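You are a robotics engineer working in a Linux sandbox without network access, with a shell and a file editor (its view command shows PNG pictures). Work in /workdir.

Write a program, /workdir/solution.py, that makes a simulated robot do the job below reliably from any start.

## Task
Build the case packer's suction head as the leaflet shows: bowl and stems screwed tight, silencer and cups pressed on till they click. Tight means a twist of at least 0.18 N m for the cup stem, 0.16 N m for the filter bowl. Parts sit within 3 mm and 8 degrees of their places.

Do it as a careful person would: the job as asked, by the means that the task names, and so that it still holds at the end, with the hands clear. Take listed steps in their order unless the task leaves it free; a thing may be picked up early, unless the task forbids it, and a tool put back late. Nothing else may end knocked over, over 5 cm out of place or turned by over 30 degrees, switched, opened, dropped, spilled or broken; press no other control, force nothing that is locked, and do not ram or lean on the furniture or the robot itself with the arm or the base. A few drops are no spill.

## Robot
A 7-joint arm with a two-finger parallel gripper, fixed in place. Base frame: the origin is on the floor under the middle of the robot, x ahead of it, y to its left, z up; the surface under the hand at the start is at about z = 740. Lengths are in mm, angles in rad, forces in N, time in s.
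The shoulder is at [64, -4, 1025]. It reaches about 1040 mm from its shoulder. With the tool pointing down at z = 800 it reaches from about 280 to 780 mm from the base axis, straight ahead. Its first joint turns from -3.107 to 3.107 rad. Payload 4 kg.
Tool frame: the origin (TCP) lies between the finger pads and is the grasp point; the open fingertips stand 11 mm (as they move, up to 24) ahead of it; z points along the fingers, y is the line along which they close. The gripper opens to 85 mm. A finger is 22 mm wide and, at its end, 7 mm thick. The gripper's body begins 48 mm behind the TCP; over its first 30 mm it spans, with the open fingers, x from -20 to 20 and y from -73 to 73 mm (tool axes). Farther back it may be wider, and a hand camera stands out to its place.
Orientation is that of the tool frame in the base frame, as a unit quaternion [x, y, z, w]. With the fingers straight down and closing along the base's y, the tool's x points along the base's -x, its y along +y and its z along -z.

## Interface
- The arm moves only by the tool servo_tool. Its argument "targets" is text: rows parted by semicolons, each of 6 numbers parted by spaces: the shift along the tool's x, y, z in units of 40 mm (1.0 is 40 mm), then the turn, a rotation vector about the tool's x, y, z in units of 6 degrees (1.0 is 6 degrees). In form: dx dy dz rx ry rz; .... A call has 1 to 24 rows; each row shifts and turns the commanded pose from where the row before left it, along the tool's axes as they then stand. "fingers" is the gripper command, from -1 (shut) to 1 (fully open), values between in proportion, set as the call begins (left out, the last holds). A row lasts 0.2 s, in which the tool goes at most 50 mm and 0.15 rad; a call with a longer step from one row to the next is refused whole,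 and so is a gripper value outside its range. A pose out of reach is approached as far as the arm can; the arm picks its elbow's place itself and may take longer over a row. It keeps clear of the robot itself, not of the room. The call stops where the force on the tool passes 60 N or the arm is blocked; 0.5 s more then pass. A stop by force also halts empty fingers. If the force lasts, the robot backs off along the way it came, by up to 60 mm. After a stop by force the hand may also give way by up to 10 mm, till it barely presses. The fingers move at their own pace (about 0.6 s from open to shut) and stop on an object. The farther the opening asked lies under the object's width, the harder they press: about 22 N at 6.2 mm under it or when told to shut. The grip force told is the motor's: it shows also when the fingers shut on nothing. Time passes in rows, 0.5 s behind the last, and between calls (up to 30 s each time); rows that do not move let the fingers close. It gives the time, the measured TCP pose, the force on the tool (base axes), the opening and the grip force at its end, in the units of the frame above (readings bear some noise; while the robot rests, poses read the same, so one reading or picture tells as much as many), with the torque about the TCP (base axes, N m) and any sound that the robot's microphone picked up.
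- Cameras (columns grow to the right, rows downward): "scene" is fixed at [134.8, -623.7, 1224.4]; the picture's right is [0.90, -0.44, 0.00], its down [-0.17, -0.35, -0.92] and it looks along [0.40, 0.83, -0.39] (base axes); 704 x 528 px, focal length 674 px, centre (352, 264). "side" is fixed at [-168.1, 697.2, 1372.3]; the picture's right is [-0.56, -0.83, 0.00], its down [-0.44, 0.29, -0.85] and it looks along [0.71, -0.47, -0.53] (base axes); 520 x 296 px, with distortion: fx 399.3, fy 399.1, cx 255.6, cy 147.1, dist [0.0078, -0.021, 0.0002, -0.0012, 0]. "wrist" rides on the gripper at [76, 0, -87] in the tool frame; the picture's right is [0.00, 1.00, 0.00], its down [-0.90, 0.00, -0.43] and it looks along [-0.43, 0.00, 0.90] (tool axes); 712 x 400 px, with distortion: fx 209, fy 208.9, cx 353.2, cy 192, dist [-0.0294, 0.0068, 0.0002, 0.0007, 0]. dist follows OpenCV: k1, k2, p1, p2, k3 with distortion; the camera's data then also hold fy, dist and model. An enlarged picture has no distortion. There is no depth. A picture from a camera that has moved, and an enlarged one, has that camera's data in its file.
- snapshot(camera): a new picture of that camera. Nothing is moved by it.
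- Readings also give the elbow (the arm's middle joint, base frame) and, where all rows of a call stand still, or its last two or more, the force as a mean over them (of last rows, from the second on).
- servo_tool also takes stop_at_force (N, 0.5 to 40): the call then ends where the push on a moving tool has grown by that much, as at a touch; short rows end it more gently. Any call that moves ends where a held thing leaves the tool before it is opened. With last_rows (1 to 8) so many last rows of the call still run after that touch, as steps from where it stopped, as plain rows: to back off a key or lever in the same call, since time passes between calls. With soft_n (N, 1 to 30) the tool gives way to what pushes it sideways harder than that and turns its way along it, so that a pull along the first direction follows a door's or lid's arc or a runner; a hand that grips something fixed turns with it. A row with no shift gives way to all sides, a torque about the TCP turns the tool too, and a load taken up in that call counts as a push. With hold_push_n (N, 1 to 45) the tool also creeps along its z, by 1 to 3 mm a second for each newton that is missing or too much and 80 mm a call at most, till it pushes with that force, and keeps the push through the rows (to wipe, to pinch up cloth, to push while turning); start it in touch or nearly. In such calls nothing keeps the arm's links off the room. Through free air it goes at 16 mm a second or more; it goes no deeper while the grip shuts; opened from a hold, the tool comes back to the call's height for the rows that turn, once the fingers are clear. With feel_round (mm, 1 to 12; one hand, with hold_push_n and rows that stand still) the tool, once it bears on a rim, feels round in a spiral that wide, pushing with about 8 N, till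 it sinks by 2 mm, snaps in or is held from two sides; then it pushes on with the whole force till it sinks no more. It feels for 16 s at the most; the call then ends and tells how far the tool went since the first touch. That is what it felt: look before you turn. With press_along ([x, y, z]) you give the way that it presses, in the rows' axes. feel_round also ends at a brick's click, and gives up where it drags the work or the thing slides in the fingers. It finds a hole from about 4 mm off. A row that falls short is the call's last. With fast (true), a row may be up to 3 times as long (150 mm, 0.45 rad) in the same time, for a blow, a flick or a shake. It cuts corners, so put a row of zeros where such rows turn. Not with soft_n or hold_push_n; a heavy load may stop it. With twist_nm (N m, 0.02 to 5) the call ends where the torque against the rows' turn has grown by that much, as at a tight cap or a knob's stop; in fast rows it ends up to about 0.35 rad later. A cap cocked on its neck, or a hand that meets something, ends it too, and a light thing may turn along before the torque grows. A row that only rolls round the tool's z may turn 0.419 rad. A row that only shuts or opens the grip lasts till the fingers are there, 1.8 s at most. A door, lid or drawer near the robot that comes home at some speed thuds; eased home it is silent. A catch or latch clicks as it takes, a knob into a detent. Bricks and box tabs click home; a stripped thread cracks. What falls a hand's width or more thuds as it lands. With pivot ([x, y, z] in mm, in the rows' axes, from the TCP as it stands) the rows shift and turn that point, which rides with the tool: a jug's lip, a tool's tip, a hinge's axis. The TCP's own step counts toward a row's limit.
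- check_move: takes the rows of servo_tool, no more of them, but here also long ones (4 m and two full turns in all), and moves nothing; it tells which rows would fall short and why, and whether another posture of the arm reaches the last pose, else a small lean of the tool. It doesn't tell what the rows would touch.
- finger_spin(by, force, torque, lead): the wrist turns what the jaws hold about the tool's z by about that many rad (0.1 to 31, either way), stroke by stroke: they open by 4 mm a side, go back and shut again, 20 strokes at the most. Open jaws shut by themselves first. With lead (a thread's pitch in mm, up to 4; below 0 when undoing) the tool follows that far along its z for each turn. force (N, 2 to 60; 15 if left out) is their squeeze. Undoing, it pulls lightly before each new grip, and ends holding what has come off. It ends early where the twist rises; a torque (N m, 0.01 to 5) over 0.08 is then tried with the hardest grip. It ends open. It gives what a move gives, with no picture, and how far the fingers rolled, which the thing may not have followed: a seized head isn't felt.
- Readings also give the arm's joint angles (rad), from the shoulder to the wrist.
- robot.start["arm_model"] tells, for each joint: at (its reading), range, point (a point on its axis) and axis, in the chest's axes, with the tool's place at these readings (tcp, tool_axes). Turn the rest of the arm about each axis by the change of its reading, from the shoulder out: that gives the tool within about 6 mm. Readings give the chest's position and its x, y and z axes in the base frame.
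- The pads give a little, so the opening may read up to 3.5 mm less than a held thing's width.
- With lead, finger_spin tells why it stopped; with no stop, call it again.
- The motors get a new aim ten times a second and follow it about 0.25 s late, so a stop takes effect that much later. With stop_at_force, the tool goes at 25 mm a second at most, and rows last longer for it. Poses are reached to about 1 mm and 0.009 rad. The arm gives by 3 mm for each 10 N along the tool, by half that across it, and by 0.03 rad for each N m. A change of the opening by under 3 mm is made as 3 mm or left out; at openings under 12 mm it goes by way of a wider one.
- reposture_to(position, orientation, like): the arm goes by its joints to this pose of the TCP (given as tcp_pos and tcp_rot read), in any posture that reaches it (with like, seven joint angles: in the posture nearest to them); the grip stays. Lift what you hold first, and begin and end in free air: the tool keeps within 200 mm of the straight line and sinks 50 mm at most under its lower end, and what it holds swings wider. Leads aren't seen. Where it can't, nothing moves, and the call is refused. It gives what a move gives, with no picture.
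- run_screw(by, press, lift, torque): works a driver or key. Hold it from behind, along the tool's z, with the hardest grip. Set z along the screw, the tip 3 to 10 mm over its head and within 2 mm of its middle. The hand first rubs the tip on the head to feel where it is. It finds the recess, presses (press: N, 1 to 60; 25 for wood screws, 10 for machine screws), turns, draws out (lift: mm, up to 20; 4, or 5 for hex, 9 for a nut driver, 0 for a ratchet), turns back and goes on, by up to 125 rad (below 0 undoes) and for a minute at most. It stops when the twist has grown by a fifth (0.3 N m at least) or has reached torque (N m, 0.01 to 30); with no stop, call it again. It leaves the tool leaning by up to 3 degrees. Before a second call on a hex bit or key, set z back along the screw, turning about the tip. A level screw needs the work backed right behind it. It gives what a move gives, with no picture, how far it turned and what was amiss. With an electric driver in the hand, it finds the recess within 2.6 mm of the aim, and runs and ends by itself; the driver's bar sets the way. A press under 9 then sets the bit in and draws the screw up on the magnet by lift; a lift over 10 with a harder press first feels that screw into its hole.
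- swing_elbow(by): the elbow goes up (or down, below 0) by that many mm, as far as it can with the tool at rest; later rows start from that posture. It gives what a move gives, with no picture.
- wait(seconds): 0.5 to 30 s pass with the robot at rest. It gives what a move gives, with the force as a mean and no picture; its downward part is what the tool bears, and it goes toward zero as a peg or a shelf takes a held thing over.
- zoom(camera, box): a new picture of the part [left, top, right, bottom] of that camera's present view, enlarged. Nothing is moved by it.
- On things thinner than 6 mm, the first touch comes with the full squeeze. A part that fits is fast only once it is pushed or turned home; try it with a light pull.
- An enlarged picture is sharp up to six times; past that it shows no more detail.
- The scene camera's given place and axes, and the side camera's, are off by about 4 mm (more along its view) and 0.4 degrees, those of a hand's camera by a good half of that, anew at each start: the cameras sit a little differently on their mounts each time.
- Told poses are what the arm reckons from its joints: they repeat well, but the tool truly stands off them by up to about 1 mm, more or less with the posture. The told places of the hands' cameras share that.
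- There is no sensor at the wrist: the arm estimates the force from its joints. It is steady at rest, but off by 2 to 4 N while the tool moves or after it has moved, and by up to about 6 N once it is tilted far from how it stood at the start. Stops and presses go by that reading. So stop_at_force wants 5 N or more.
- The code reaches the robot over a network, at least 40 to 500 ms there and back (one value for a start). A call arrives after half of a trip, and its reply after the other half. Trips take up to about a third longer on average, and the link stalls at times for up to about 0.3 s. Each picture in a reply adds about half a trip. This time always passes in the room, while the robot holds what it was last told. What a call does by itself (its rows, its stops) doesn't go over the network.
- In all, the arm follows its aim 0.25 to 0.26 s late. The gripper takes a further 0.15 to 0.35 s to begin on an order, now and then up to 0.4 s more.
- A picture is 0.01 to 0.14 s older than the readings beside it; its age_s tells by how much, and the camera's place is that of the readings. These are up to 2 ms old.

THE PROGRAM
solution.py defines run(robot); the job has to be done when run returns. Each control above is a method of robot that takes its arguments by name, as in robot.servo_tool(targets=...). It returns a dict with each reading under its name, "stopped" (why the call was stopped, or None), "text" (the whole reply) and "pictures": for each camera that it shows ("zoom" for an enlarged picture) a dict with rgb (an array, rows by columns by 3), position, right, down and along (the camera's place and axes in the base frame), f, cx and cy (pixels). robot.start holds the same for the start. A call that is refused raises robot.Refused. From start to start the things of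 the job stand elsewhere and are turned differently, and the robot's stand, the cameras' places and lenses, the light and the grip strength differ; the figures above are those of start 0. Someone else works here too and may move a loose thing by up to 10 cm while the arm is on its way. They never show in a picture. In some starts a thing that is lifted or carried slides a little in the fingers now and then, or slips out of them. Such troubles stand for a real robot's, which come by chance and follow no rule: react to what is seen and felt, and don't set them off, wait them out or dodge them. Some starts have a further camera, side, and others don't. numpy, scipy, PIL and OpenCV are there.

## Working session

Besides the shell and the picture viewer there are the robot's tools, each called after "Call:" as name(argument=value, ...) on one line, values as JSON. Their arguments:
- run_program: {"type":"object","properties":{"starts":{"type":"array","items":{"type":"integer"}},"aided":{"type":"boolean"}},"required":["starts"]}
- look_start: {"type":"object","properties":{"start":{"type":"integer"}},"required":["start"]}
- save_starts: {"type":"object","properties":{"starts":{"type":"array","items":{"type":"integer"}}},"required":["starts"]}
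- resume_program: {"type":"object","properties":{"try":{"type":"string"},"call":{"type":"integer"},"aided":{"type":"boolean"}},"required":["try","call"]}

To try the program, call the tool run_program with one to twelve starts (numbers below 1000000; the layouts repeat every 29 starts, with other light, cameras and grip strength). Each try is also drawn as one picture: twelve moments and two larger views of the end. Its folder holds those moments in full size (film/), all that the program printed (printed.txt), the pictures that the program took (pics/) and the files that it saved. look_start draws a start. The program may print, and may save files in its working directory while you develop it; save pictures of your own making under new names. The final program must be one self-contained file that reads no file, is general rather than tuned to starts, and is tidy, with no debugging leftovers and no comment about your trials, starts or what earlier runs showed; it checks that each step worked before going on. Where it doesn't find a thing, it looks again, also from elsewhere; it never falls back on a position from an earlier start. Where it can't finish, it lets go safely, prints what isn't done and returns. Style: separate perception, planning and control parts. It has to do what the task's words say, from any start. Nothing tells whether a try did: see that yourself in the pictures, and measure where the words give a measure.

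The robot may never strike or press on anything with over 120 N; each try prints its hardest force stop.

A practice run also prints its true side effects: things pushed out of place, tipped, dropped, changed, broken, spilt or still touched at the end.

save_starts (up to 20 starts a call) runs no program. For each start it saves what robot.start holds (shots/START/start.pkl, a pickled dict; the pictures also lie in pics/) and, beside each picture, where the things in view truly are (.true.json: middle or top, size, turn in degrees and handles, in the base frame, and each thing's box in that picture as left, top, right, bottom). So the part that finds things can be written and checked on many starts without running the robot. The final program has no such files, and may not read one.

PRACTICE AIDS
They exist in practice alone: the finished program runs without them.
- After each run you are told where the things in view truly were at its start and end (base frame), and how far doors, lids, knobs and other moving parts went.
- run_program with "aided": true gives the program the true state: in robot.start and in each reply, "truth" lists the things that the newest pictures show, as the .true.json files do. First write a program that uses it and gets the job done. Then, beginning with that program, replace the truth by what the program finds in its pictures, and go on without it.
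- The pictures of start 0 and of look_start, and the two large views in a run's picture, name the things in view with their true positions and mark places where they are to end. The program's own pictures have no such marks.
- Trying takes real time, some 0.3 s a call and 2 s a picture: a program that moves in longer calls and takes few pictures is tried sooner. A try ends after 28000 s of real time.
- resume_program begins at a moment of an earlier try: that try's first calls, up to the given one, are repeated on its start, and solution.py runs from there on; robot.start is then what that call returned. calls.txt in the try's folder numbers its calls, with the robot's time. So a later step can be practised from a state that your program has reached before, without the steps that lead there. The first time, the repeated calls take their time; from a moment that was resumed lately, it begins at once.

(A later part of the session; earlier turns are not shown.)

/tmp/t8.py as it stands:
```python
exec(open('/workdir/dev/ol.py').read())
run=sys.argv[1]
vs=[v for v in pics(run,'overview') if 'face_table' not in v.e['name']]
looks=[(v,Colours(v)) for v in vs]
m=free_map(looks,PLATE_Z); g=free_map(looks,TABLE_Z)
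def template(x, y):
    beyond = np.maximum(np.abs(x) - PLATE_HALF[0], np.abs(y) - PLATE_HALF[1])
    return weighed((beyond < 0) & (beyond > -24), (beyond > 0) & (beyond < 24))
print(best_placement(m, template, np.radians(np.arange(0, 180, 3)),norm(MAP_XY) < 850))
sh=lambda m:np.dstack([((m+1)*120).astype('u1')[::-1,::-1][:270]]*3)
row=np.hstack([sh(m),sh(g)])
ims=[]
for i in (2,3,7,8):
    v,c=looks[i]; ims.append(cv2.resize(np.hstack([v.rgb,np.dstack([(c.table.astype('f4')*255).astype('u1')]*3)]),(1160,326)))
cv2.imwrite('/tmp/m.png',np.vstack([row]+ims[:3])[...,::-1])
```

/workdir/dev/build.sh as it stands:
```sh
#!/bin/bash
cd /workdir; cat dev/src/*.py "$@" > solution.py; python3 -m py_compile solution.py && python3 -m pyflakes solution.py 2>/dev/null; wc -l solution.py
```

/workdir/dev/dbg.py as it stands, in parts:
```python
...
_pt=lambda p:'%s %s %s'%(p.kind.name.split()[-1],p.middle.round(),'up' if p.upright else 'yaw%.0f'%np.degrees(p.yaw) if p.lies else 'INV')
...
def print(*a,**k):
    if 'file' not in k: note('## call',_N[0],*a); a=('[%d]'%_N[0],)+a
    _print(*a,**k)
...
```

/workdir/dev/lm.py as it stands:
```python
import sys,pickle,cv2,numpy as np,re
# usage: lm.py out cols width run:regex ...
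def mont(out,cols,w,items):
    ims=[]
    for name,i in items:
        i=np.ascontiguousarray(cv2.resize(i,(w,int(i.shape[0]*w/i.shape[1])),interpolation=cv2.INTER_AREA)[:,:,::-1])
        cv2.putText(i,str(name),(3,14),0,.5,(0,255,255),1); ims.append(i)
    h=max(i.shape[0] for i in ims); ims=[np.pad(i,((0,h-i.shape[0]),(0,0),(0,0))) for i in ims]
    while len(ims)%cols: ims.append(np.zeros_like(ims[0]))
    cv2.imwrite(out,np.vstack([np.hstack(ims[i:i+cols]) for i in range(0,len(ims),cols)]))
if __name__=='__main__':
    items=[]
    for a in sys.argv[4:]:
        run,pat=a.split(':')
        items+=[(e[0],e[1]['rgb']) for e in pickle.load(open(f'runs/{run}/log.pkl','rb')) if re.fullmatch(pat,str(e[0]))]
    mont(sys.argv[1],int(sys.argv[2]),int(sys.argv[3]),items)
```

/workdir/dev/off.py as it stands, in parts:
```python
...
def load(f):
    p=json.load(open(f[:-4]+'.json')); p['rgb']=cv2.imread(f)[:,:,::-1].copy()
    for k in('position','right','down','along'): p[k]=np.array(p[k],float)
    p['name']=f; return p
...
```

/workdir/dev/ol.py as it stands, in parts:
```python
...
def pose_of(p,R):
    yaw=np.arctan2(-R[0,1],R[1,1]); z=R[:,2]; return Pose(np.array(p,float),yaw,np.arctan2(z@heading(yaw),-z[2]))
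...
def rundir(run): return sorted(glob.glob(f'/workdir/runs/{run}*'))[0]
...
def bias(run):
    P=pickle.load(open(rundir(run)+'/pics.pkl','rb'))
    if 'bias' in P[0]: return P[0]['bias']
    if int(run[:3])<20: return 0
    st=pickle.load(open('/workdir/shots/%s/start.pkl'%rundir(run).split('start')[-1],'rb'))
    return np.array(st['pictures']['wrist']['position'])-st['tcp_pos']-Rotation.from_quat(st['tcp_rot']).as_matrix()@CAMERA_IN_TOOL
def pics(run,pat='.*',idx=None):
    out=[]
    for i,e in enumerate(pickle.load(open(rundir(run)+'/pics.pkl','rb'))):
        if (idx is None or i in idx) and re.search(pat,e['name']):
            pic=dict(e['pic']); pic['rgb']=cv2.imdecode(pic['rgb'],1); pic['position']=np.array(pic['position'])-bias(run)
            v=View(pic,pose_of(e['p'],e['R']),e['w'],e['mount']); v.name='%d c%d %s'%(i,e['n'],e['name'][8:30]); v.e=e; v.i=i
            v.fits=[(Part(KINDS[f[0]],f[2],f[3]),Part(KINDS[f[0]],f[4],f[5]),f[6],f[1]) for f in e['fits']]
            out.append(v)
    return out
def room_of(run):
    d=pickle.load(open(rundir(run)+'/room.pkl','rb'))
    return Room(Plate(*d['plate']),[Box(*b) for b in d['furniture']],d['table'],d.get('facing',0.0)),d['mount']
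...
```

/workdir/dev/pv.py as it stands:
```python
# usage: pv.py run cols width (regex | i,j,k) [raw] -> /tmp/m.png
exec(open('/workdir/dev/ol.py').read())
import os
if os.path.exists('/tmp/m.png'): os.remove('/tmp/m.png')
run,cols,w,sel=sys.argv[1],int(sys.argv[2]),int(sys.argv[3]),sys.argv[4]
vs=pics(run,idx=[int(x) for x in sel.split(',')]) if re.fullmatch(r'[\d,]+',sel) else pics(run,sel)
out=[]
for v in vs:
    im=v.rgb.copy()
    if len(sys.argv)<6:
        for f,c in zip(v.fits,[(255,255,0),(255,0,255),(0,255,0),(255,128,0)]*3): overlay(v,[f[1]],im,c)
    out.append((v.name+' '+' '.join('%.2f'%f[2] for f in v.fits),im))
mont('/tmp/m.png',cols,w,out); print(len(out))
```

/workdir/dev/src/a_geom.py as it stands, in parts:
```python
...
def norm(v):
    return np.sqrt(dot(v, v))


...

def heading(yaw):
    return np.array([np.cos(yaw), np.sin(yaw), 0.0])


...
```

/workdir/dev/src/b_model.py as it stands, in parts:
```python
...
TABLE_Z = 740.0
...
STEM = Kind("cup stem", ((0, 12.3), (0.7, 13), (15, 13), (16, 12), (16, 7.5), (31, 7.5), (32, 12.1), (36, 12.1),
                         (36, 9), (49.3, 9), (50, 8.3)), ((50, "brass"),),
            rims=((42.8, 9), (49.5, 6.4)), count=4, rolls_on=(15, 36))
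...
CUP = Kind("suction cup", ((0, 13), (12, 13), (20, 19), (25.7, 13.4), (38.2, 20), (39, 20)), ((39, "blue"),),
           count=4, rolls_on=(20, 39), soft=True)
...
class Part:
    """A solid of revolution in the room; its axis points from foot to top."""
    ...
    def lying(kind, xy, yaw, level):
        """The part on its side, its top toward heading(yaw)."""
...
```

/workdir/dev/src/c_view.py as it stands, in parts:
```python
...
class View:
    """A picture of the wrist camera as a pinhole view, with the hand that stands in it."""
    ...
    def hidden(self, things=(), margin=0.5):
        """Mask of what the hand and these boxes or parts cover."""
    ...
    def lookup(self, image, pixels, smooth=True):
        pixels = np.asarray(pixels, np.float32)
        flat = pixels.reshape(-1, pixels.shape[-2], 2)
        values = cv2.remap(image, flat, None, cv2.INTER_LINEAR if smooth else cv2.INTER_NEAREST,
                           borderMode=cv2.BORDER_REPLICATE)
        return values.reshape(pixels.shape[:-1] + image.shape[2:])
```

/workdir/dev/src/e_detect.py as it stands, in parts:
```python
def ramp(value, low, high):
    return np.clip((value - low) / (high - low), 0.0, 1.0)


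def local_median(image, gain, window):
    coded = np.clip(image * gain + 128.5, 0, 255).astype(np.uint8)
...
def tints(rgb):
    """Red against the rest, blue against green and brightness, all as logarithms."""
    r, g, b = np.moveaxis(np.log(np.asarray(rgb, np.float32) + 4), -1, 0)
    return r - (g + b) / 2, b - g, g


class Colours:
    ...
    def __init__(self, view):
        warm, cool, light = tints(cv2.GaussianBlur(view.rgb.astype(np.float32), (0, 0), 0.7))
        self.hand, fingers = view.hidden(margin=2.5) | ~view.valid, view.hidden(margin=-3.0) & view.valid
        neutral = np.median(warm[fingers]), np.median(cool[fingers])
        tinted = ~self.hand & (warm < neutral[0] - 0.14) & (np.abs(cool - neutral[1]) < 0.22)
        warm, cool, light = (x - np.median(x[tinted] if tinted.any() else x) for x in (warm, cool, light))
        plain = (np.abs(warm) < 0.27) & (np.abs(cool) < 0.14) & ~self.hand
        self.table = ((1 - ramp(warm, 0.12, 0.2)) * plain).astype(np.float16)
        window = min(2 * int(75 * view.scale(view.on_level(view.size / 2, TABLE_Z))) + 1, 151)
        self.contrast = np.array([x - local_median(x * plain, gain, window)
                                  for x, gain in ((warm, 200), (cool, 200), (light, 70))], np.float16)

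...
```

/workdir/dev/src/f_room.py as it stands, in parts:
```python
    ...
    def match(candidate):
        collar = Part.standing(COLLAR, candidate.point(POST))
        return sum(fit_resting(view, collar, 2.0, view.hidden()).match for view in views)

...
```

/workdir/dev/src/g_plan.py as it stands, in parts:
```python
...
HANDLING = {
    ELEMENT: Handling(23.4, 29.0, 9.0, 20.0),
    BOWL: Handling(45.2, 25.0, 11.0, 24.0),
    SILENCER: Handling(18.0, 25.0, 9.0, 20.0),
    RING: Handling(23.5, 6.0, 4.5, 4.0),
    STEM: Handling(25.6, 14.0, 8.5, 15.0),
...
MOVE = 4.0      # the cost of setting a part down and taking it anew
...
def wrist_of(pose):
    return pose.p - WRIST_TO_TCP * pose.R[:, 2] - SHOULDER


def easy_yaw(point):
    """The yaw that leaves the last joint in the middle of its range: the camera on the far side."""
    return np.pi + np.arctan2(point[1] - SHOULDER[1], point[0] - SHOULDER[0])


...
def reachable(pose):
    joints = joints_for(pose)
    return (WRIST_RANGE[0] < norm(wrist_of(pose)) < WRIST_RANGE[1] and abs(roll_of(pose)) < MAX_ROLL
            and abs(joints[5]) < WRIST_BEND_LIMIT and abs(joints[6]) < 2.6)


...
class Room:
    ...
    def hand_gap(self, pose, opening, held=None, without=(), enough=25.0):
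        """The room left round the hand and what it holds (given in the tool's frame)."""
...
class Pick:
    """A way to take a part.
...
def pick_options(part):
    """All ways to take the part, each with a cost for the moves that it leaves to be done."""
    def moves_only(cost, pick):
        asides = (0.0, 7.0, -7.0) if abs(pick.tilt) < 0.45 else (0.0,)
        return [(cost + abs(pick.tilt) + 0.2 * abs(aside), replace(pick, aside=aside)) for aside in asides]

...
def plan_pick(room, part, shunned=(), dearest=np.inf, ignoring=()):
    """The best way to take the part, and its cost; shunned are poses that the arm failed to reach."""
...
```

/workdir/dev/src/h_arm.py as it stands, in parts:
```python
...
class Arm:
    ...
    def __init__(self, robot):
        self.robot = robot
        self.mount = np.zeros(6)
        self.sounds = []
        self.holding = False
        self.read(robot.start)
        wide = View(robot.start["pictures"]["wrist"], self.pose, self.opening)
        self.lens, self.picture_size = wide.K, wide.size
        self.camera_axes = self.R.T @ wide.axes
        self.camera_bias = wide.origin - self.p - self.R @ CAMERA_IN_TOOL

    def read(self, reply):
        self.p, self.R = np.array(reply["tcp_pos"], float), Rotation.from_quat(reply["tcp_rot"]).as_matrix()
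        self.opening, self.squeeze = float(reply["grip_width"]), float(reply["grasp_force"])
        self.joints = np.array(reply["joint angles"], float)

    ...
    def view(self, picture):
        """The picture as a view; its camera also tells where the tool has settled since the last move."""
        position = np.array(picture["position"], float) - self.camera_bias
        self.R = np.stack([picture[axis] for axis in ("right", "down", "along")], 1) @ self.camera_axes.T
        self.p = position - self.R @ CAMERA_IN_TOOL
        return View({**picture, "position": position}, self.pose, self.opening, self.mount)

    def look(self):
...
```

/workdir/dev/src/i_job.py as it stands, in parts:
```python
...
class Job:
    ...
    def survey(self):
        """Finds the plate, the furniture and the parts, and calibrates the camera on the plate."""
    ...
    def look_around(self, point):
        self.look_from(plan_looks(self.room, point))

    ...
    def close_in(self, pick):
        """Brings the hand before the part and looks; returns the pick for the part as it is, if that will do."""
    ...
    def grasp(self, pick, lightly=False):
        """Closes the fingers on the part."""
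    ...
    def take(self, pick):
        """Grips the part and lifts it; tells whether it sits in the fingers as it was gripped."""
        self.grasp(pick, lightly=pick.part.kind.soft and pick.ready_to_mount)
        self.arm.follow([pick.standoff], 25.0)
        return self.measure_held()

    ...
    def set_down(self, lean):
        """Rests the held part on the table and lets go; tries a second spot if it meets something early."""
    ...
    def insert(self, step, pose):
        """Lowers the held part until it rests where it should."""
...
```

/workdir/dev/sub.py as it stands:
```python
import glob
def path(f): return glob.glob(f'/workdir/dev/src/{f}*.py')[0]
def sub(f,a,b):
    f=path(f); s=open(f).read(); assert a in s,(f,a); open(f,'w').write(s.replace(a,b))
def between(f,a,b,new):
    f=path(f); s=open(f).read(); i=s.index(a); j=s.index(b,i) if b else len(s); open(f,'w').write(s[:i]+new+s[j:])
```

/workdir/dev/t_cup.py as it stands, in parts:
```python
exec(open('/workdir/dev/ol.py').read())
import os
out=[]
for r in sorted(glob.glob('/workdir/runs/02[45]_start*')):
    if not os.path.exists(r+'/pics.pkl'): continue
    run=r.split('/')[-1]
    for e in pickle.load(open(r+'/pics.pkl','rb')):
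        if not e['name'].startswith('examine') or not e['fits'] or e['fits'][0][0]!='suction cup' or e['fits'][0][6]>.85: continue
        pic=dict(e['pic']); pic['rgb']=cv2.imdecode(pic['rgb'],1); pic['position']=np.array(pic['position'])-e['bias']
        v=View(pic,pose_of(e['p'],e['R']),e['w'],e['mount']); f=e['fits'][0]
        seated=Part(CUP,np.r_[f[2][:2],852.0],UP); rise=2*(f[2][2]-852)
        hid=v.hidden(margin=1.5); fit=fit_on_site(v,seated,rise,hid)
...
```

```bash
cd /workdir; cat > /tmp/t14.py <<'EOF'
exec(open('/workdir/dev/ol.py').read())
S={}
for d in sorted(glob.glob('/workdir/shots/*/start.pkl'),key=lambda s:int(s.split('/')[-2])):
    st=pickle.load(open(d,'rb')); n=int(d.split('/')[-2])
    for cam,pic in st['pictures'].items():
        rgb=pic['rgb'].astype(np.float32); g=rgb[...,1]
        w,c,l=tints(rgb)
        lap=np.abs(g-cv2.GaussianBlur(g,(0,0),1.0)); lap2=np.abs(cv2.GaussianBlur(g,(0,0),1.0)-cv2.GaussianBlur(g,(0,0),3.0))
        S.setdefault(cam,[]).append((n,np.percentile(w,75),np.median(c),np.median(g),np.median(lap),np.percentile(lap,99.5)/np.percentile(lap2,99.5),(rgb.max(2)>=250).mean(),np.percentile(g,1)))
for cam,R in S.items():
    R=np.array(R); print(cam,len(R))
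    for q in (0,3,50,97,100): print('  ',q,np.percentile(R[:,1:],q,0))
    med=np.median(R,0); mad=np.median(np.abs(R-med),0)*1.48+1e-6
    for r in R:
        z=(r-med)/mad
        if np.abs(z[[1,2,3,4,5,7]]).max()>3.2: print('   out',int(r[0]),r[1:])
EOF
python3 /tmp/t14.py
```

```text
scene 132
   0 [-0.12 -0.09 90.    0.49  0.82  0.   16.  ]
   3 [-0.08 -0.06 94.    0.55  0.86  0.   17.93]
   50 [  0.02   0.   125.     0.87   1.22   0.    27.  ]
   97 [  0.11   0.09 160.14   1.54   1.62   0.09  40.  ]
   100 [  0.16   0.1  188.     1.67   1.7    0.19  52.  ]
   out 1045 [  0.     0.   169.     0.73   0.83   0.19  52.  ]
   out 1082 [ -0.    -0.   188.     0.64   1.08   0.08  46.  ]
wrist 132
   0 [-0.16 -0.07 80.    0.42  0.38  0.   11.  ]
   3 [-0.13 -0.06 98.    0.46  0.4   0.   12.86]
   50 [ -0.01   0.02 126.     0.75   0.62   0.    21.  ]
   97 [  0.1    0.1  162.35   1.36   0.91   0.03  34.  ]
   100 [  0.12   0.12 180.     1.44   0.94   0.14  38.  ]
   out 1043 [  0.1   -0.06 129.     0.69   0.57   0.04  38.  ]
side 132
   0 [-0.12 -0.09 85.    0.58  0.66  0.   20.  ]
   3 [-0.1  -0.07 92.93  0.6   0.7   0.   25.  ]
   50 [  0.01   0.01 119.     0.86   0.93   0.01  33.  ]
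   97 [  0.1    0.09 157.7    1.61   1.25   0.07  44.  ]
   100 [  0.12   0.11 194.     1.67   1.29   0.22  54.  ]
   out 26 [  0.08  -0.05 154.     0.83   1.16   0.18  54.  ]
   out 28 [ -0.06   0.06 194.     0.74   0.88   0.22  44.  ]
   out 1018 [  0.01  -0.03 106.     1.67   0.89   0.    34.  ]
   out 1022 [ 0.01  0.   87.    1.65  0.92  0.   29.  ]
   out 1048 [  0.05   0.   121.     1.67   1.14   0.02  37.  ]
```

```bash
cd /workdir; cat > /tmp/p1.py <<'EOF'
import sys; sys.path.insert(0,'dev')
from sub import sub,between
sub('c','''        return values.reshape(pixels.shape[:-1] + image.shape[2:])
''','''        return values.reshape(pixels.shape[:-1] + image.shape[2:])


BLACK_OFFSET = 14.0     # a gain on the light scales a pixel's value plus this


def colour_cast(view):
    """The camera's gain on each channel against green, as the grey fingers show it."""
    fingers = view.rgb[view.hidden(margin=-3.0) & view.valid] + BLACK_OFFSET
    return np.median(fingers / fingers[:, 1:2], 0)


def balanced(rgb, cast):
    """The picture without the cast; a channel that is burnt out counts as no darker than the others."""
    rgb = np.asarray(rgb, np.float32)
    plain = (rgb + BLACK_OFFSET) / cast - BLACK_OFFSET
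    plain += ramp(rgb, 246, 253) * (plain.max(2, keepdims=True) - plain)
    return np.clip(np.round(plain), 0, 255).astype(np.uint8)
''')
sub('e','''def ramp(value, low, high):
    return np.clip((value - low) / (high - low), 0.0, 1.0)


''','')
sub('a','''def heading(yaw):''','''def ramp(value, low, high):
    return np.clip((value - low) / (high - low), 0.0, 1.0)


def heading(yaw):''')
sub('e','''        self.hand, fingers = view.hidden(margin=2.5) | ~view.valid, view.hidden(margin=-3.0) & view.valid
        neutral = np.median(warm[fingers]), np.median(cool[fingers])
        tinted = ~self.hand & (warm < neutral[0] - 0.14) & (np.abs(cool - neutral[1]) < 0.22)
''','''        self.hand = view.hidden(margin=2.5) | ~view.valid
        tinted = ~self.hand & (warm < -0.14) & (np.abs(cool) < 0.22)
''')
sub('h','''        self.lens, self.picture_size = wide.K, wide.size
''','''        self.lens, self.picture_size, self.cast = wide.K, wide.size, colour_cast(wide)
''')
sub('h','''        return View({**picture, "position": position}, self.pose, self.opening, self.mount)
''','''        corrected = {**picture, "position": position, "rgb": balanced(picture["rgb"], self.cast)}
        return View(corrected, self.pose, self.opening, self.mount)
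''')
s=open('dev/ol.py').read()
s=s.replace('''def pics(run,pat='.*',idx=None):''','''import os
FAKE=np.array(eval(os.environ.get('FAKE','1,1,1')),float)
def fake(rgb): return rgb if (FAKE==1).all() else np.clip(np.round((rgb+14.0)*FAKE-14),0,255).astype('u1')
@lru_cache(None)
def cast_of(run):
    pic=json.load(open(rundir(run)+'/pics/000_wrist.json')); pic=dict(pic.get('camera',pic) if isinstance(pic.get('camera'),dict) else pic)
    e=next(e for e in pickle.load(open(rundir(run)+'/pics.pkl','rb')) if e['pic'].get('dist') is not None and e['w']>80)
    p=dict(e['pic']); p['rgb']=fake(cv2.imread(rundir(run)+'/pics/000_wrist.png')[...,::-1]); p['position']=np.array(p['position'])-bias(run)
    return colour_cast(View(p,pose_of(e['p'],e['R']),e['w']))
def pics(run,pat='.*',idx=None):''').replace("pic['rgb']=cv2.imdecode(pic['rgb'],1);","pic['rgb']=balanced(fake(cv2.imdecode(pic['rgb'],1)),cast_of(run));")
open('dev/ol.py','w').write(s)
EOF
python3 /tmp/p1.py; sed -i 's/^    pic=json.load.*$//' dev/ol.py; python3 - <<'EOF'
exec(open('/workdir/dev/ol.py').read())
for r in ('035_start105','034_start28','034_start49','035_start89'): print(r,cast_of(r))
EOF
python3 /tmp/t8.py 035_start105
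```

```text
035_start105 [1.29 1.   0.84]
034_start28 [0.93 1.   1.05]
034_start49 [1.03 1.   0.96]
035_start89 [1. 1. 1.]
(np.float32(0.855669), np.float64(1.5707963267948966), array([ 596., -200.]))
```

View /tmp/m.png

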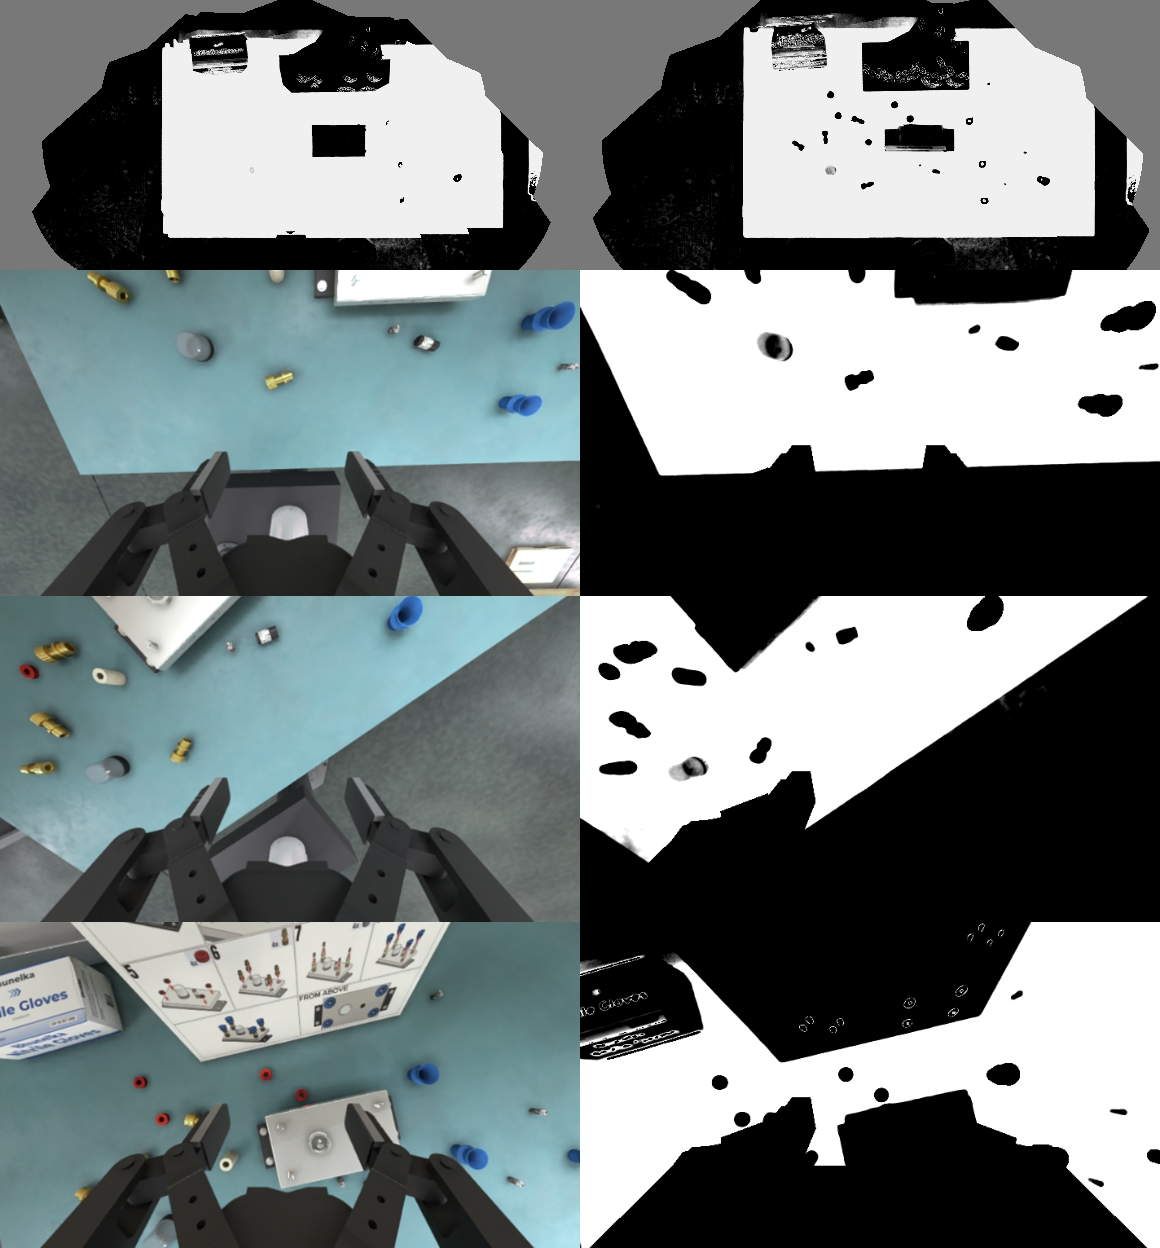

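```bash
cd /workdir; (python3 dev/bench.py /tmp/b3.pkl > /tmp/b3.log 2>&1 &); cat > /tmp/t15.py <<'EOF'
exec(open('/workdir/dev/ol.py').read())
room,mount=room_of('035_start106')
print(room.plate.xy,[(b.middle,b.half,np.degrees(np.arctan2(b.R[1,1],b.R[0,1]))) for b in room.furniture])
for kind in (CUP,replace(CUP,soft=False)):
    HANDLING[kind]=HANDLING[CUP]
    part=Part.lying(kind,(941,-290),np.radians(80),TABLE_Z)
    k,c=plan_pick(room,part)
    print(c,k and (np.degrees([k.yaw,k.tilt,k.lean]),k.endwise,k.slack,k.grasp.p,room.hand_gap(k.grasp,k.opening),norm(wrist_of(k.grasp))))
    for cost,k in pick_options(part):
        if k.endwise and reachable(k.grasp): print(cost,np.degrees([k.yaw,k.tilt]),room.hand_gap(k.grasp,k.opening),reachable(k.standoff),norm(wrist_of(k.grasp)))
EOF
python3 /tmp/t15.py; python3 dev/pv.py 035_start106 2 700 177,178,179,194 2>&1 | tail -2
```

```text
[644.7  -50.27] [(array([932.78, -37.21, 860.03]), array([ 30.  , 214.  , 149.38]), np.float64(86.7878865432572)), (array([949.83, -38.16, 746.  ]), array([110., 214.,   6.]), np.float64(86.7878865432572)), (array([989.76, -40.4 , 820.  ]), array([ 70., 214.,  80.]), np.float64(86.7878865432572)), (array([1020.55,  429.38,  790.  ]), array([100.  , 135.88,  50.  ]), np.float64(94.76364183425903))]
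inf None
inf None
9.78539816339745 [170. -45.] -28.804733554018487 True 701.5520984617988
9.942477796076938 [170. -54.] -29.58729801274409 True 672.2645483075768
10.06465084371654 [170. -61.] -29.78998160073448 True 656.1709894776952
4
```

View /tmp/m.png

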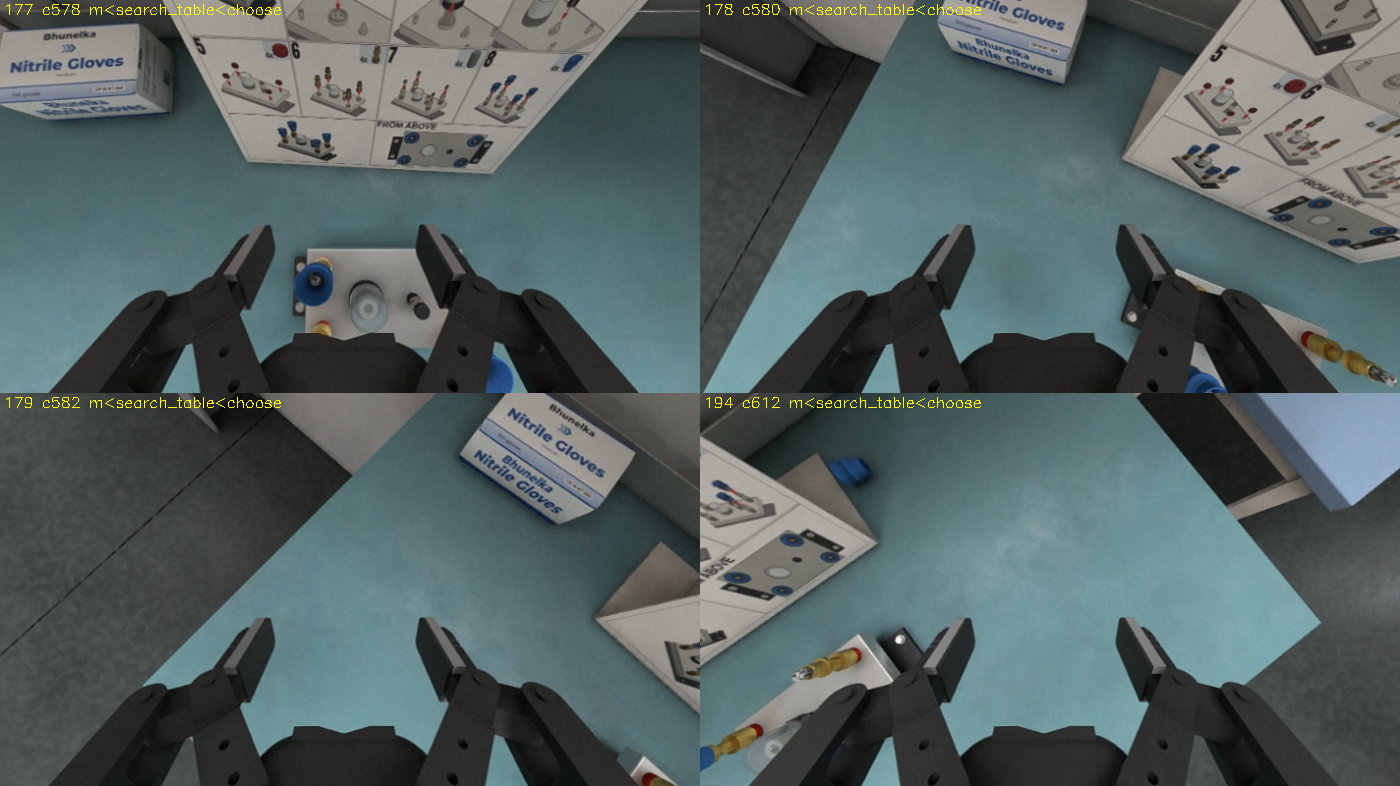

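```bash
cd /workdir; cat > /tmp/t16.py <<'EOF'
import glob,re,numpy as np
def pos(l): return np.array(eval(re.search(r'\| (\[[^\]]*\]) \| F',l).group(1)))
for f in sorted(glob.glob('/workdir/runs/0[23]*/log.txt')):
    if int(f.split('/')[3][:3])<29: continue
    kind=None; L=open(f).read().split('\n'); known=[]
    for i,l in enumerate(L):
        m=re.match(r'\s+choose (\w+)',l)
        if m: kind=m.group(1)
        if l.strip().startswith('update_parts'): known=re.findall(r'(\w+) \[\s*([-\d.]+)\s+([-\d.]+)\s+([-\d.]+)\]',l)
        if l.startswith('## call') and 'slipped' in l:
            mv=[x for x in L[i-12:i] if re.match(r'\d+ (servo|wait)',x)]
            nxt=[x for x in L[i:i+6] if re.match(r'\d+ wait',x)]
            if not nxt or float(re.search(r'g: ([\d.]+)',nxt[0]).group(1))>0.7 and float(re.search(r'w: ([\d.]+)',nxt[0]).group(1))>5: continue
            p1,p0=pos(mv[-1]),pos(mv[-2])
            new=None
            for x in L[i:]:
                if x.strip().startswith('update_parts') or x.strip().startswith('find_on_plate'):
                    c=[q for q in re.findall(r'(\w+) \[\s*([-\d.]+)\s+([-\d.]+)\s+([-\d.]+)\]',x) if q[0]==kind and all(k[0]!=kind or np.hypot(float(k[1])-float(q[1]),float(k[2])-float(q[2]))>12 for k in known)]
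                    if c: new=min((np.array(q[1:],float) for q in c),key=lambda q:np.linalg.norm(q[:2]-p1[:2])); break
                if 'DONE' in x: break
            d=(p1-p0)[:2]; u=d/max(np.linalg.norm(d),1)
            print(f.split('/')[3],kind,mv[-1].split()[2][:26],re.findall(r"'n': \d+",mv[-1]),re.findall(r'in row \d+',mv[-1]),'at',p1.round(),'moved %.0f'%np.linalg.norm(d),'->',None if new is None else 'dist %.0f along %.0f z %.0f'%(np.linalg.norm((new-p1)[:2]),(new-p1)[:2]@u,new[2]))
EOF
python3 /tmp/t16.py
```

```text
029_start37 stem travel<travel<hover<set_do ["'n': 8"] ['in row 5'] at [519. 273. 803.] moved 171 -> dist 69 along -67 z 753
029_start38 stem take<fetch ["'n': 3"] ['in row 3'] at [684. 201. 796.] moved 43 -> dist 70 along -70 z 753
029_start38 strainer travel<travel<hover<set_do ["'n': 14"] ['in row 11'] at [ 429. -182.  920.] moved 317 -> dist 69 along -66 z 746
029_start38 cup travel<travel<align ["'n': 13"] ['in row 13'] at [ 638. -238.  961.] moved 312 -> dist 131 along -130 z 759
029_start39 silencer travel<travel<align ["'n': 10"] ['in row 8'] at [577. -22. 881.] moved 202 -> dist 94 along -33 z 749
029_start39 stem take<fetch ["'n': 3"] ['in row 3'] at [413. 253. 828.] moved 0 -> dist 2 along -0 z 765
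029_start39 stem travel<travel<align ["'n': 11"] ['in row 6'] at [617. 213. 921.] moved 141 -> dist 157 along -57 z 753
029_start41 stem take<fetch<resume ["'n': 2"] ['in row 2'] at [416. -32. 804.] moved 31 -> dist 32 along -32 z 753
030_start58 cup take<fetch<resume ["'n': 2"] ['in row 2'] at [694. -56. 815.] moved 1 -> dist 30 along -29 z 759
030_start59 ring take<fetch ["'n': 1"] ['in row 1'] at [552. 407. 787.] moved 1 -> None
030_start60 stem take<fetch ["'n': 3"] ['in row 3'] at [460. 149. 828.] moved 1 -> dist 7 along 6 z 765
030_start60 stem take<fetch ["'n': 3"] ['in row 3'] at [482. 199. 828.] moved 0 -> dist 3 along -0 z 765
030_start62 stem take<fetch ["'n': 3"] ['in row 3'] at [524. 266. 828.] moved 1 -> dist 18 along -14 z 753
030_start62 strainer travel<travel<align ["'n': 15"] ['in row 11'] at [633. -75. 910.] moved 281 -> dist 170 along -170 z 749
030_start64 stem take<fetch ["'n': 2"] ['in row 2'] at [478. 199. 804.] moved 30 -> dist 1 along 1 z 753
030_start65 stem take<fetch ["'n': 3"] ['in row 3'] at [781. 201. 796.] moved 44 -> dist 36 along -36 z 753
030_start65 stem travel<travel<align ["'n': 9"] ['in row 9'] at [687. -61. 877.] moved 225 -> dist 106 along -96 z 753
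031_start60 stem travel<travel<hover<set_do ["'n': 15"] ['in row 10'] at [602.  78. 831.] moved 69 -> dist 117 along -105 z 753
031_start60 stem travel<travel<align ["'n': 11"] ['in row 7'] at [707. -43. 919.] moved 207 -> dist 72 along -71 z 765
031_start62 stem take<fetch ["'n': 3"] ['in row 3'] at [462. 236. 828.] moved 1 -> dist 0 along 0 z 765
031_start62 stem travel<travel<hover<set_do ["'n': 3"] ['in row 1'] at [461. 236. 830.] moved 1 -> None
031_start62 stem travel<travel<hover<set_do ["'n': 16"] ['in row 1'] at [586. 521. 804.] moved 0 -> dist 2 along 0 z 753
031_start62 cup travel<travel<align ["'n': 15"] ['in row 10'] at [ 546. -270.  960.] moved 219 -> None
031_start69 ring travel<travel<hover<set_do ["'n': 12"] ['in row 1'] at [497.  76. 797.] moved 1 -> None
031_start72 cup travel<travel<align ["'n': 13"] ['in row 8'] at [500. -50. 960.] moved 121 -> dist 158 along -68 z 759
031_start74 stem take<fetch ["'n': 3"] ['in row 3'] at [618.  96. 828.] moved 0 -> dist 14 along -1 z 765
031_start74 stem travel<travel<align ["'n': 11"] ['in row 5'] at [648.  13. 920.] moved 80 -> dist 199 along -199 z 753
031_start74 stem travel<travel<hover<set_do ["'n': 21"] ['in row 13'] at [554.   4. 860.] moved 185 -> dist 87 along -53 z 753
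031_start76 ring travel<travel<align ["'n': 16"] ['in row 11'] at [564. -82. 890.] moved 254 -> dist 59 along -58 z 744
031_start76 stem take<fetch ["'n': 3"] ['in row 3'] at [504. 121. 829.] moved 1 -> dist 11 along 5 z 765
031_start76 stem travel<travel<align ["'n': 9"] ['in row 6'] at [543.   4. 878.] moved 112 -> dist 67 along -67 z 765
031_start76 stem take<fetch ["'n': 2"] ['in row 2'] at [551.  43. 804.] moved 31 -> dist 19 along -17 z 753
031_start76 stem travel<travel<hover<set_do ["'n': 13"] ['in row 7'] at [624.  60. 800.] moved 68 -> dist 48 along -42 z 753
031_start77 stem travel<travel<hover<set_do ["'n': 7"] ['in row 6'] at [475. 204. 800.] moved 237 -> dist 52 along -38 z 753
034_start26 stem take<fetch ["'n': 3"] ['in row 3'] at [696. -55. 794.] moved 44 -> dist 34 along -34 z 753
034_start26 stem travel<travel<hover<set_do ["'n': 4"] ['in row 1'] at [ 495. -164.  828.] moved 0 -> dist 1 along 0 z 765
034_start26 stem travel<travel<hover<set_do ["'n': 14"] ['in row 7'] at [ 564. -184.  830.] moved 20 -> dist 123 along 123 z 753
034_start26 stem travel<travel<hover<set_do ["'n': 4"] ['in row 1'] at [ 492. -162.  830.] moved 0 -> dist 14 along -2 z 765
034_start26 stem travel<travel<align ["'n': 11"] ['in row 5'] at [ 489. -233.  877.] moved 85 -> dist 213 along -205 z 753
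034_start26 cup travel<travel<align ["'n': 10"] ['in row 9'] at [ 512. -332.  960.] moved 190 -> dist 176 along -99 z 760
034_start50 silencer travel<travel<align ["'n': 12"] ['in row 8'] at [665. -80. 922.] moved 175 -> dist 163 along -125 z 749
034_start50 stem travel<travel<align ["'n': 10"] ['in row 10'] at [ 638. -110.  879.] moved 260 -> dist 65 along -64 z 765
034_start50 stem take<fetch ["'n': 3"] ['in row 3'] at [617.  85. 829.] moved 2 -> dist 11 along 3 z 765
034_start51 stem take<fetch ["'n': 2"] ['in row 2'] at [421. 165. 805.] moved 30 -> dist 58 along -5 z 753
034_start51 cup travel<travel<align ["'n': 14"] ['in row 14'] at [553.  12. 960.] moved 370 -> None
034_start52 stem take<fetch ["'n': 3"] ['in row 3'] at [385. 292. 829.] moved 0 -> dist 47 along 12 z 753
034_start52 stem travel<travel<align ["'n': 12"] ['in row 10'] at [583. 319. 890.] moved 284 -> dist 75 along -73 z 765
034_start52 stem travel<travel<hover<set_do ["'n': 23"] ['in row 23'] at [482. 430. 799.] moved 58 -> dist 141 along 74 z 765
035_start106 stem travel<travel<align ["'n': 11"] ['in row 8'] at [619. -24. 919.] moved 220 -> dist 80 along -79 z 813
035_start106 cup travel<travel<align ["'n': 10"] ['in row 10'] at [ 687. -138.  959.] moved 187 -> dist 296 along -52 z 759
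035_start84 stem travel<travel<hover<set_do ["'n': 16"] ['in row 1'] at [ 583. -188.  804.] moved 0 -> dist 58 along -11 z 753
035_start84 stem travel<travel<hover<set_do ["'n': 10"] ['in row 10'] at [ 478. -155.  801.] moved 288 -> dist 80 along -71 z 753
035_start86 ring travel<travel<align ["'n': 17"] ['in row 7'] at [627. -90. 889.] moved 62 -> dist 125 along -107 z 752
035_start86 stem take<fetch ["'n': 3"] ['in row 3'] at [688.  95. 829.] moved 1 -> dist 50 along -29 z 753
035_start86 strainer travel<travel<align ["'n': 12"] ['in row 8'] at [ 713. -120.  908.] moved 162 -> dist 64 along -63 z 750
035_start95 stem take<fetch ["'n': 3"] ['in row 3'] at [577. 240. 828.] moved 1 -> dist 2 along -1 z 765
035_start95 stem take<fetch ["'n': 3"] ['in row 3'] at [577. 240. 828.] moved 1 -> None
035_start99 stem travel<travel<hover<set_do ["'n': 15"] ['in row 3'] at [583. 190. 829.] moved 1 -> dist 46 along -44 z 753
```

```bash
cd /workdir; cat > /tmp/t17.py <<'EOF'
exec(open('/workdir/dev/ol.py').read())
room,mount=room_of('035_start106'); room.furniture=[]
hard=replace(CUP,soft=False); HANDLING[hard]=HANDLING[CUP]
for kind in (CUP,hard,STEM):
    row=[]
    for yaw in range(0,181,22):
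        best=0
        for r in range(1060,700,-20):
            p=r*heading(-0.6)
            if plan_pick(room,Part.lying(kind,p,np.radians(yaw)-0.6,TABLE_Z))[0]: best=r; break
        row.append(best)
    print(kind.name,row)
EOF
python3 /tmp/t17.py; cat /tmp/b3.log; ls -la /tmp/b3.pkl
```

```text
suction cup [1040, 1040, 1000, 940, 840, 940, 1020, 1040, 1040]
suction cup [1040, 1040, 1000, 1020, 1040, 1020, 1020, 1040, 1040]
cup stem [1040, 1040, 1020, 1000, 1040, 1000, 1000, 1040, 1020]ls: cannot access '/tmp/b3.pkl': No such file or directory
```

```bash
cd /workdir; grep -n "def fit_held" -A32 dev/src/d_edges.py; cat > /tmp/p2.py <<'EOF'
import sys; sys.path.insert(0,'dev')
from sub import sub,between
sub('g','''                    if not part.kind.soft:
                        options += moves_only(2 * MOVE + 1, Pick(way, yaw + np.pi / 2, tilt, tilt, endwise=True))
''','''                    options += moves_only((4 if part.kind.soft else 2) * MOVE + 1,
                                          Pick(way, yaw + np.pi / 2, tilt, tilt, endwise=True))
''')
EOF
python3 /tmp/p2.py
cat > dev/x7.py <<'EOF'
def experiment(job):
    job.survey(); room=job.room
    global pick_options, tight_options
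    plain=pick_options; tight=tight_options
    def only(f):
        global pick_options, tight_options
        pick_options=lambda part:[(c,k) for c,k in plain(part) if f(k)] if part.kind is CUP else plain(part)
        tight_options=lambda part,plate:[]
    def free():
        global pick_options, tight_options
        pick_options,tight_options=plain,tight
    def cycle(label,part,f,extra=None):
        only(f)
        if extra: globals()['pick_options']=extra
        pick=plan_pick(room,part)[0]; free()
        print(label,pick and (np.degrees([pick.yaw,pick.tilt,pick.lean]).round(),pick.endwise))
        try:
            pick=job.close_in(pick)
            print('  steady',job.take(pick),'w',job.arm.opening,job.held.middle,job.held.axis)
            job.set_down(pick.lean)
        except Setback as s:
            print('  setback',s)
            if job.arm.holding and job.arm.grips: job.set_down(0.0)
        spot=room.loose[0].middle; job.look_around(spot)
        new=min((p for p in room.loose if p.kind is CUP),key=lambda p:norm(p.middle-spot)); print('  now',_pt(new),'expected',spot.round())
        return new
    cup=min((p for p in room.loose if p.kind is CUP),key=lambda p:plan_pick(room,p)[1]+norm(p.middle[:2])/500)
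    cup=cycle('lay',cup,None,lambda part:[(0.0,Pick(part,easy_yaw(part.middle)+r,np.radians(32),np.radians(-58))) for r in (1.5,-1.5,1.2,-1.2,.8,-.8,0)])
    for t in (-45,0,-61,-36):
        cup=cycle('endwise %d'%t,cup,lambda k:k.endwise and abs(np.degrees(k.tilt)-t)<1)
EOF
dev/build.sh dev/dbg.py dev/x7.py
```

```text
149:def fit_held(view, part):
150-    """The part as it sits between the pads, and whether it has slid or swung.
151-
152-    One view hardly tells a shift along the fingers from one across them, so a part that shows
153-    nearly where it is expected is taken to be as deep in the fingers as it was gripped.
154-    """
155-    x, y, z = view.pose.R.T
156-    hidden = view.hidden(margin=0.3)
157-    squash = min(view.opening / (2 * part.kind.radius - 0.7), 1.0) if part.kind.soft else 1.0
158-    view = view.narrowed(squash)
159-    steady = fit_part(view, part, [(x, STILL, 3.0), (y, STILL, 2.0)], hidden)
160-    shift = steady.part.middle - part.middle
161-    in_place = abs(shift @ x) < 1.5
162-    slid = fit_part(view, part, [(-UP, STILL, 12.0), (STILL, y / 20, 8.0), (y, STILL, 2.0)], hidden)
163-    if not in_place or steady.match < max(slid.match - 0.1, GOOD_MATCH):
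164-        swung = fit_part(view, part, [(x, STILL, 9.0), (z, STILL, 9.0), (STILL, y / 20, 12.0), (y, STILL, 0.4)], hidden)
165-        other = swung if swung.match > slid.match + 0.1 else slid
166-        differs = norm(other.part.middle - steady.part.middle) > 2.2 or other.part.axis @ part.axis < np.cos(0.07)
167-        if not in_place or steady.match < FAIR_MATCH or (differs and other.match > steady.match + 0.1):
168-            return (other.part if other.match > SURE_MATCH else part), True
169-    return steady.part.shifted((squash - 1) * ((steady.part.middle - view.pose.p) @ y) * y), False
170-
171-
172-def fit_on_site(view, part, rise, hidden):
173-    """Finds how high a part stands that can be up to `rise` over its place, and whether a cup hangs crooked."""
174-    x, y, _ = view.pose.R.T
175-    fit = fit_part(view, part.shifted(rise / 2 * UP), [(UP, STILL, rise / 2 + 3), (y, STILL, 3.0)], hidden)
176-    if part.kind is CUP and fit.match < 0.85:
177-        leans = [(side / 2, np.cross(UP, side) / CUP.length, 14.0) for side in (x, y)]
178-        crooked = fit_part(view, part.shifted(6 * UP), [(UP, STILL, 9.0)] + leans, hidden)
179-        return crooked if crooked.match > fit.match + 0.1 else fit
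180-    if part.kind.radius < STEM.radius or part.kind is CUP:
181-        return fit
2425 solution.py
```

Call:
run_program(starts=[105,106])

```text
start 105: the program ran to its end; ended at 137 s after 89 calls; force stops 0; side effects: none; picture: runs/042_start105/film.png
truly, at the start (base frame, mm): spacer ring middle [736.0, -101.0, 744.0], turned 123.0 degrees; dust strainer middle [545.0, -620.0, 749.0], turned -165.0 degrees; dust strainer middle [495.0, -202.0, 749.0], turned -4.0 degrees; spacer ring middle [776.0, 154.0, 744.0], turned -68.0 degrees; dust strainer middle [819.0, -476.0, 749.0], turned 28.0 degrees; spacer ring middle [693.0, 124.0, 744.0], turned 100.0 degrees; dust strainer middle [420.0, -542.0, 749.0], turned 158.0 degrees; filter element middle [588.0, 3.0, 758.0], turned 78.0 degrees; cup stem middle [673.0, 45.0, 752.0], turned -21.0 degrees; suction cup middle [438.0, -683.0, 759.0], turned 102.0 degrees; cup stem middle [575.0, 284.0, 752.0], turned 146.0 degrees; suction cup middle [670.0, -399.0, 759.0], turned 101.0 degrees; cup stem middle [417.0, 6.0, 752.0], turned 17.0 degrees; suction cup middle [354.0, -458.0, 759.0], turned -140.0 degrees; cup stem middle [606.0, 175.0, 752.0], turned -85.0 degrees; suction cup middle [500.0, -450.0, 759.0], turned 169.0 degrees
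truly, at the end (base frame, mm): spacer ring middle [736.0, -101.0, 744.0], turned 123.0 degrees; dust strainer middle [545.0, -620.0, 749.0], turned -165.0 degrees; dust strainer middle [495.0, -202.0, 749.0], turned -4.0 degrees; spacer ring middle [776.0, 154.0, 744.0], turned -68.0 degrees; dust strainer middle [819.0, -476.0, 749.0], turned 28.0 degrees; spacer ring middle [693.0, 124.0, 744.0], turned 100.0 degrees; dust strainer middle [420.0, -542.0, 749.0], turned 158.0 degrees; filter element middle [588.0, 3.0, 758.0], turned 78.0 degrees; cup stem middle [673.0, 45.0, 752.0], turned -21.0 degrees; suction cup middle [438.0, -683.0, 759.0], turned 102.0 degrees; cup stem middle [575.0, 284.0, 752.0], turned 146.0 degrees; suction cup middle [670.0, -399.0, 759.0], turned 101.0 degrees; cup stem middle [417.0, 6.0, 752.0], turned 17.0 degrees; suction cup middle [358.0, -424.0, 758.0], turned -117.0 degrees; cup stem middle [606.0, 175.0, 752.0], turned -85.0 degrees; suction cup middle [500.0, -450.0, 759.0], turned 169.0 degrees
[72] lay (array([169.,  32., -58.]), False)
[78]   steady True w 27.6 [ 7.72 -0.15 26.68] [-0.54  0.   -0.84]
[89]   now cup [ 359. -424.  759.] yaw160 expected [ 357. -424.  759.]
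[89] endwise -45 None
[89] Traceback (most recent call last):
  File "solution.py", line 2390, in run
    try: (globals().get('experiment') or Job.run)(job)
         ~~~~~~~~~~~~~~~~~~~~~~~~~~~~~~~~~~~~~~~~^^^^^
  File "solution.py", line 2425, in experiment
    cup=cycle('endwise %d'%t,cup,lambda k:k.endwise and abs(np.degrees(k.tilt)-t)<1)
  File "solution.py", line 2413, in cycle
    pick=job.close_in(pick)
  File "solution.py", line 1997, in close_in
    room, part = self.room, pick.part
                            ^^^^^^^^^
AttributeError: 'NoneType' object has no attribute 'part'

real 167 s, cpu 25 s

start 106: the program ran to its end; ended at 157 s after 91 calls; force stops 0; side effects: none; picture: runs/042_start106/film.png
truly, at the start (base frame, mm): spacer ring middle [766.0, 25.0, 744.0], turned 111.0 degrees; dust strainer middle [423.0, -398.0, 749.0], turned -41.0 degrees; spacer ring middle [697.0, 235.0, 744.0], turned -66.0 degrees; dust strainer middle [552.0, -295.0, 749.0], turned -70.0 degrees; spacer ring middle [634.0, 229.0, 744.0], turned -156.0 degrees; dust strainer middle [549.0, 68.0, 749.0], turned -23.0 degrees; spacer ring middle [352.0, 294.0, 744.0], turned -86.0 degrees; dust strainer middle [544.0, -57.0, 749.0], turned 86.0 degrees; filter element middle [794.0, 121.0, 758.0], turned -45.0 degrees; cup stem middle [515.0, 438.0, 752.0], turned 80.0 degrees; suction cup middle [724.0, -325.0, 759.0], turned -155.0 degrees; cup stem middle [652.0, 149.0, 752.0], turned 153.0 degrees; suction cup middle [612.0, -320.0, 759.0], turned -111.0 degrees; cup stem middle [594.0, 293.0, 752.0], turned 82.0 degrees; suction cup middle [619.0, -398.0, 759.0], turned -21.0 degrees; cup stem middle [554.0, 135.0, 752.0], turned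 170.0 degrees
truly, at the end (base frame, mm): spacer ring middle [766.0, 25.0, 744.0], turned 111.0 degrees; dust strainer middle [423.0, -398.0, 749.0], turned -41.0 degrees; spacer ring middle [697.0, 235.0, 744.0], turned -66.0 degrees; dust strainer middle [552.0, -295.0, 749.0], turned -70.0 degrees; spacer ring middle [634.0, 229.0, 744.0], turned -156.0 degrees; dust strainer middle [549.0, 68.0, 749.0], turned -23.0 degrees; spacer ring middle [352.0, 294.0, 744.0], turned -86.0 degrees; dust strainer middle [544.0, -57.0, 749.0], turned 86.0 degrees; filter element middle [794.0, 121.0, 758.0], turned -45.0 degrees; cup stem middle [515.0, 438.0, 752.0], turned 80.0 degrees; suction cup middle [724.0, -325.0, 759.0], turned -155.0 degrees; cup stem middle [652.0, 149.0, 752.0], turned 153.0 degrees; suction cup middle [612.0, -320.0, 759.0], turned -111.0 degrees; cup stem middle [594.0, 293.0, 752.0], turned 82.0 degrees; suction cup middle [619.0, -398.0, 759.0], turned -21.0 degrees; cup stem middle [554.0, 135.0, 752.0], turned 170.0 degrees
[74] lay (array([161.,  32., -58.]), False)
[80]   steady True w 25.7 [ 8.28 -0.69 27.63] [-0.53  0.   -0.85]
[91]   now cup [ 445. -276.  759.] yaw180 expected [ 445. -270.  759.]
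[91] endwise -45 None
[91] Traceback (most recent call last):
  File "solution.py", line 2390, in run
    try: (globals().get('experiment') or Job.run)(job)
         ~~~~~~~~~~~~~~~~~~~~~~~~~~~~~~~~~~~~~~~~^^^^^
  File "solution.py", line 2425, in experiment
    cup=cycle('endwise %d'%t,cup,lambda k:k.endwise and abs(np.degrees(k.tilt)-t)<1)
  File "solution.py", line 2413, in cycle
    pick=job.close_in(pick)
  File "solution.py", line 1997, in close_in
    room, part = self.room, pick.part
                            ^^^^^^^^^
AttributeError: 'NoneType' object has no attribute 'part'

real 186 s, cpu 30 s
```

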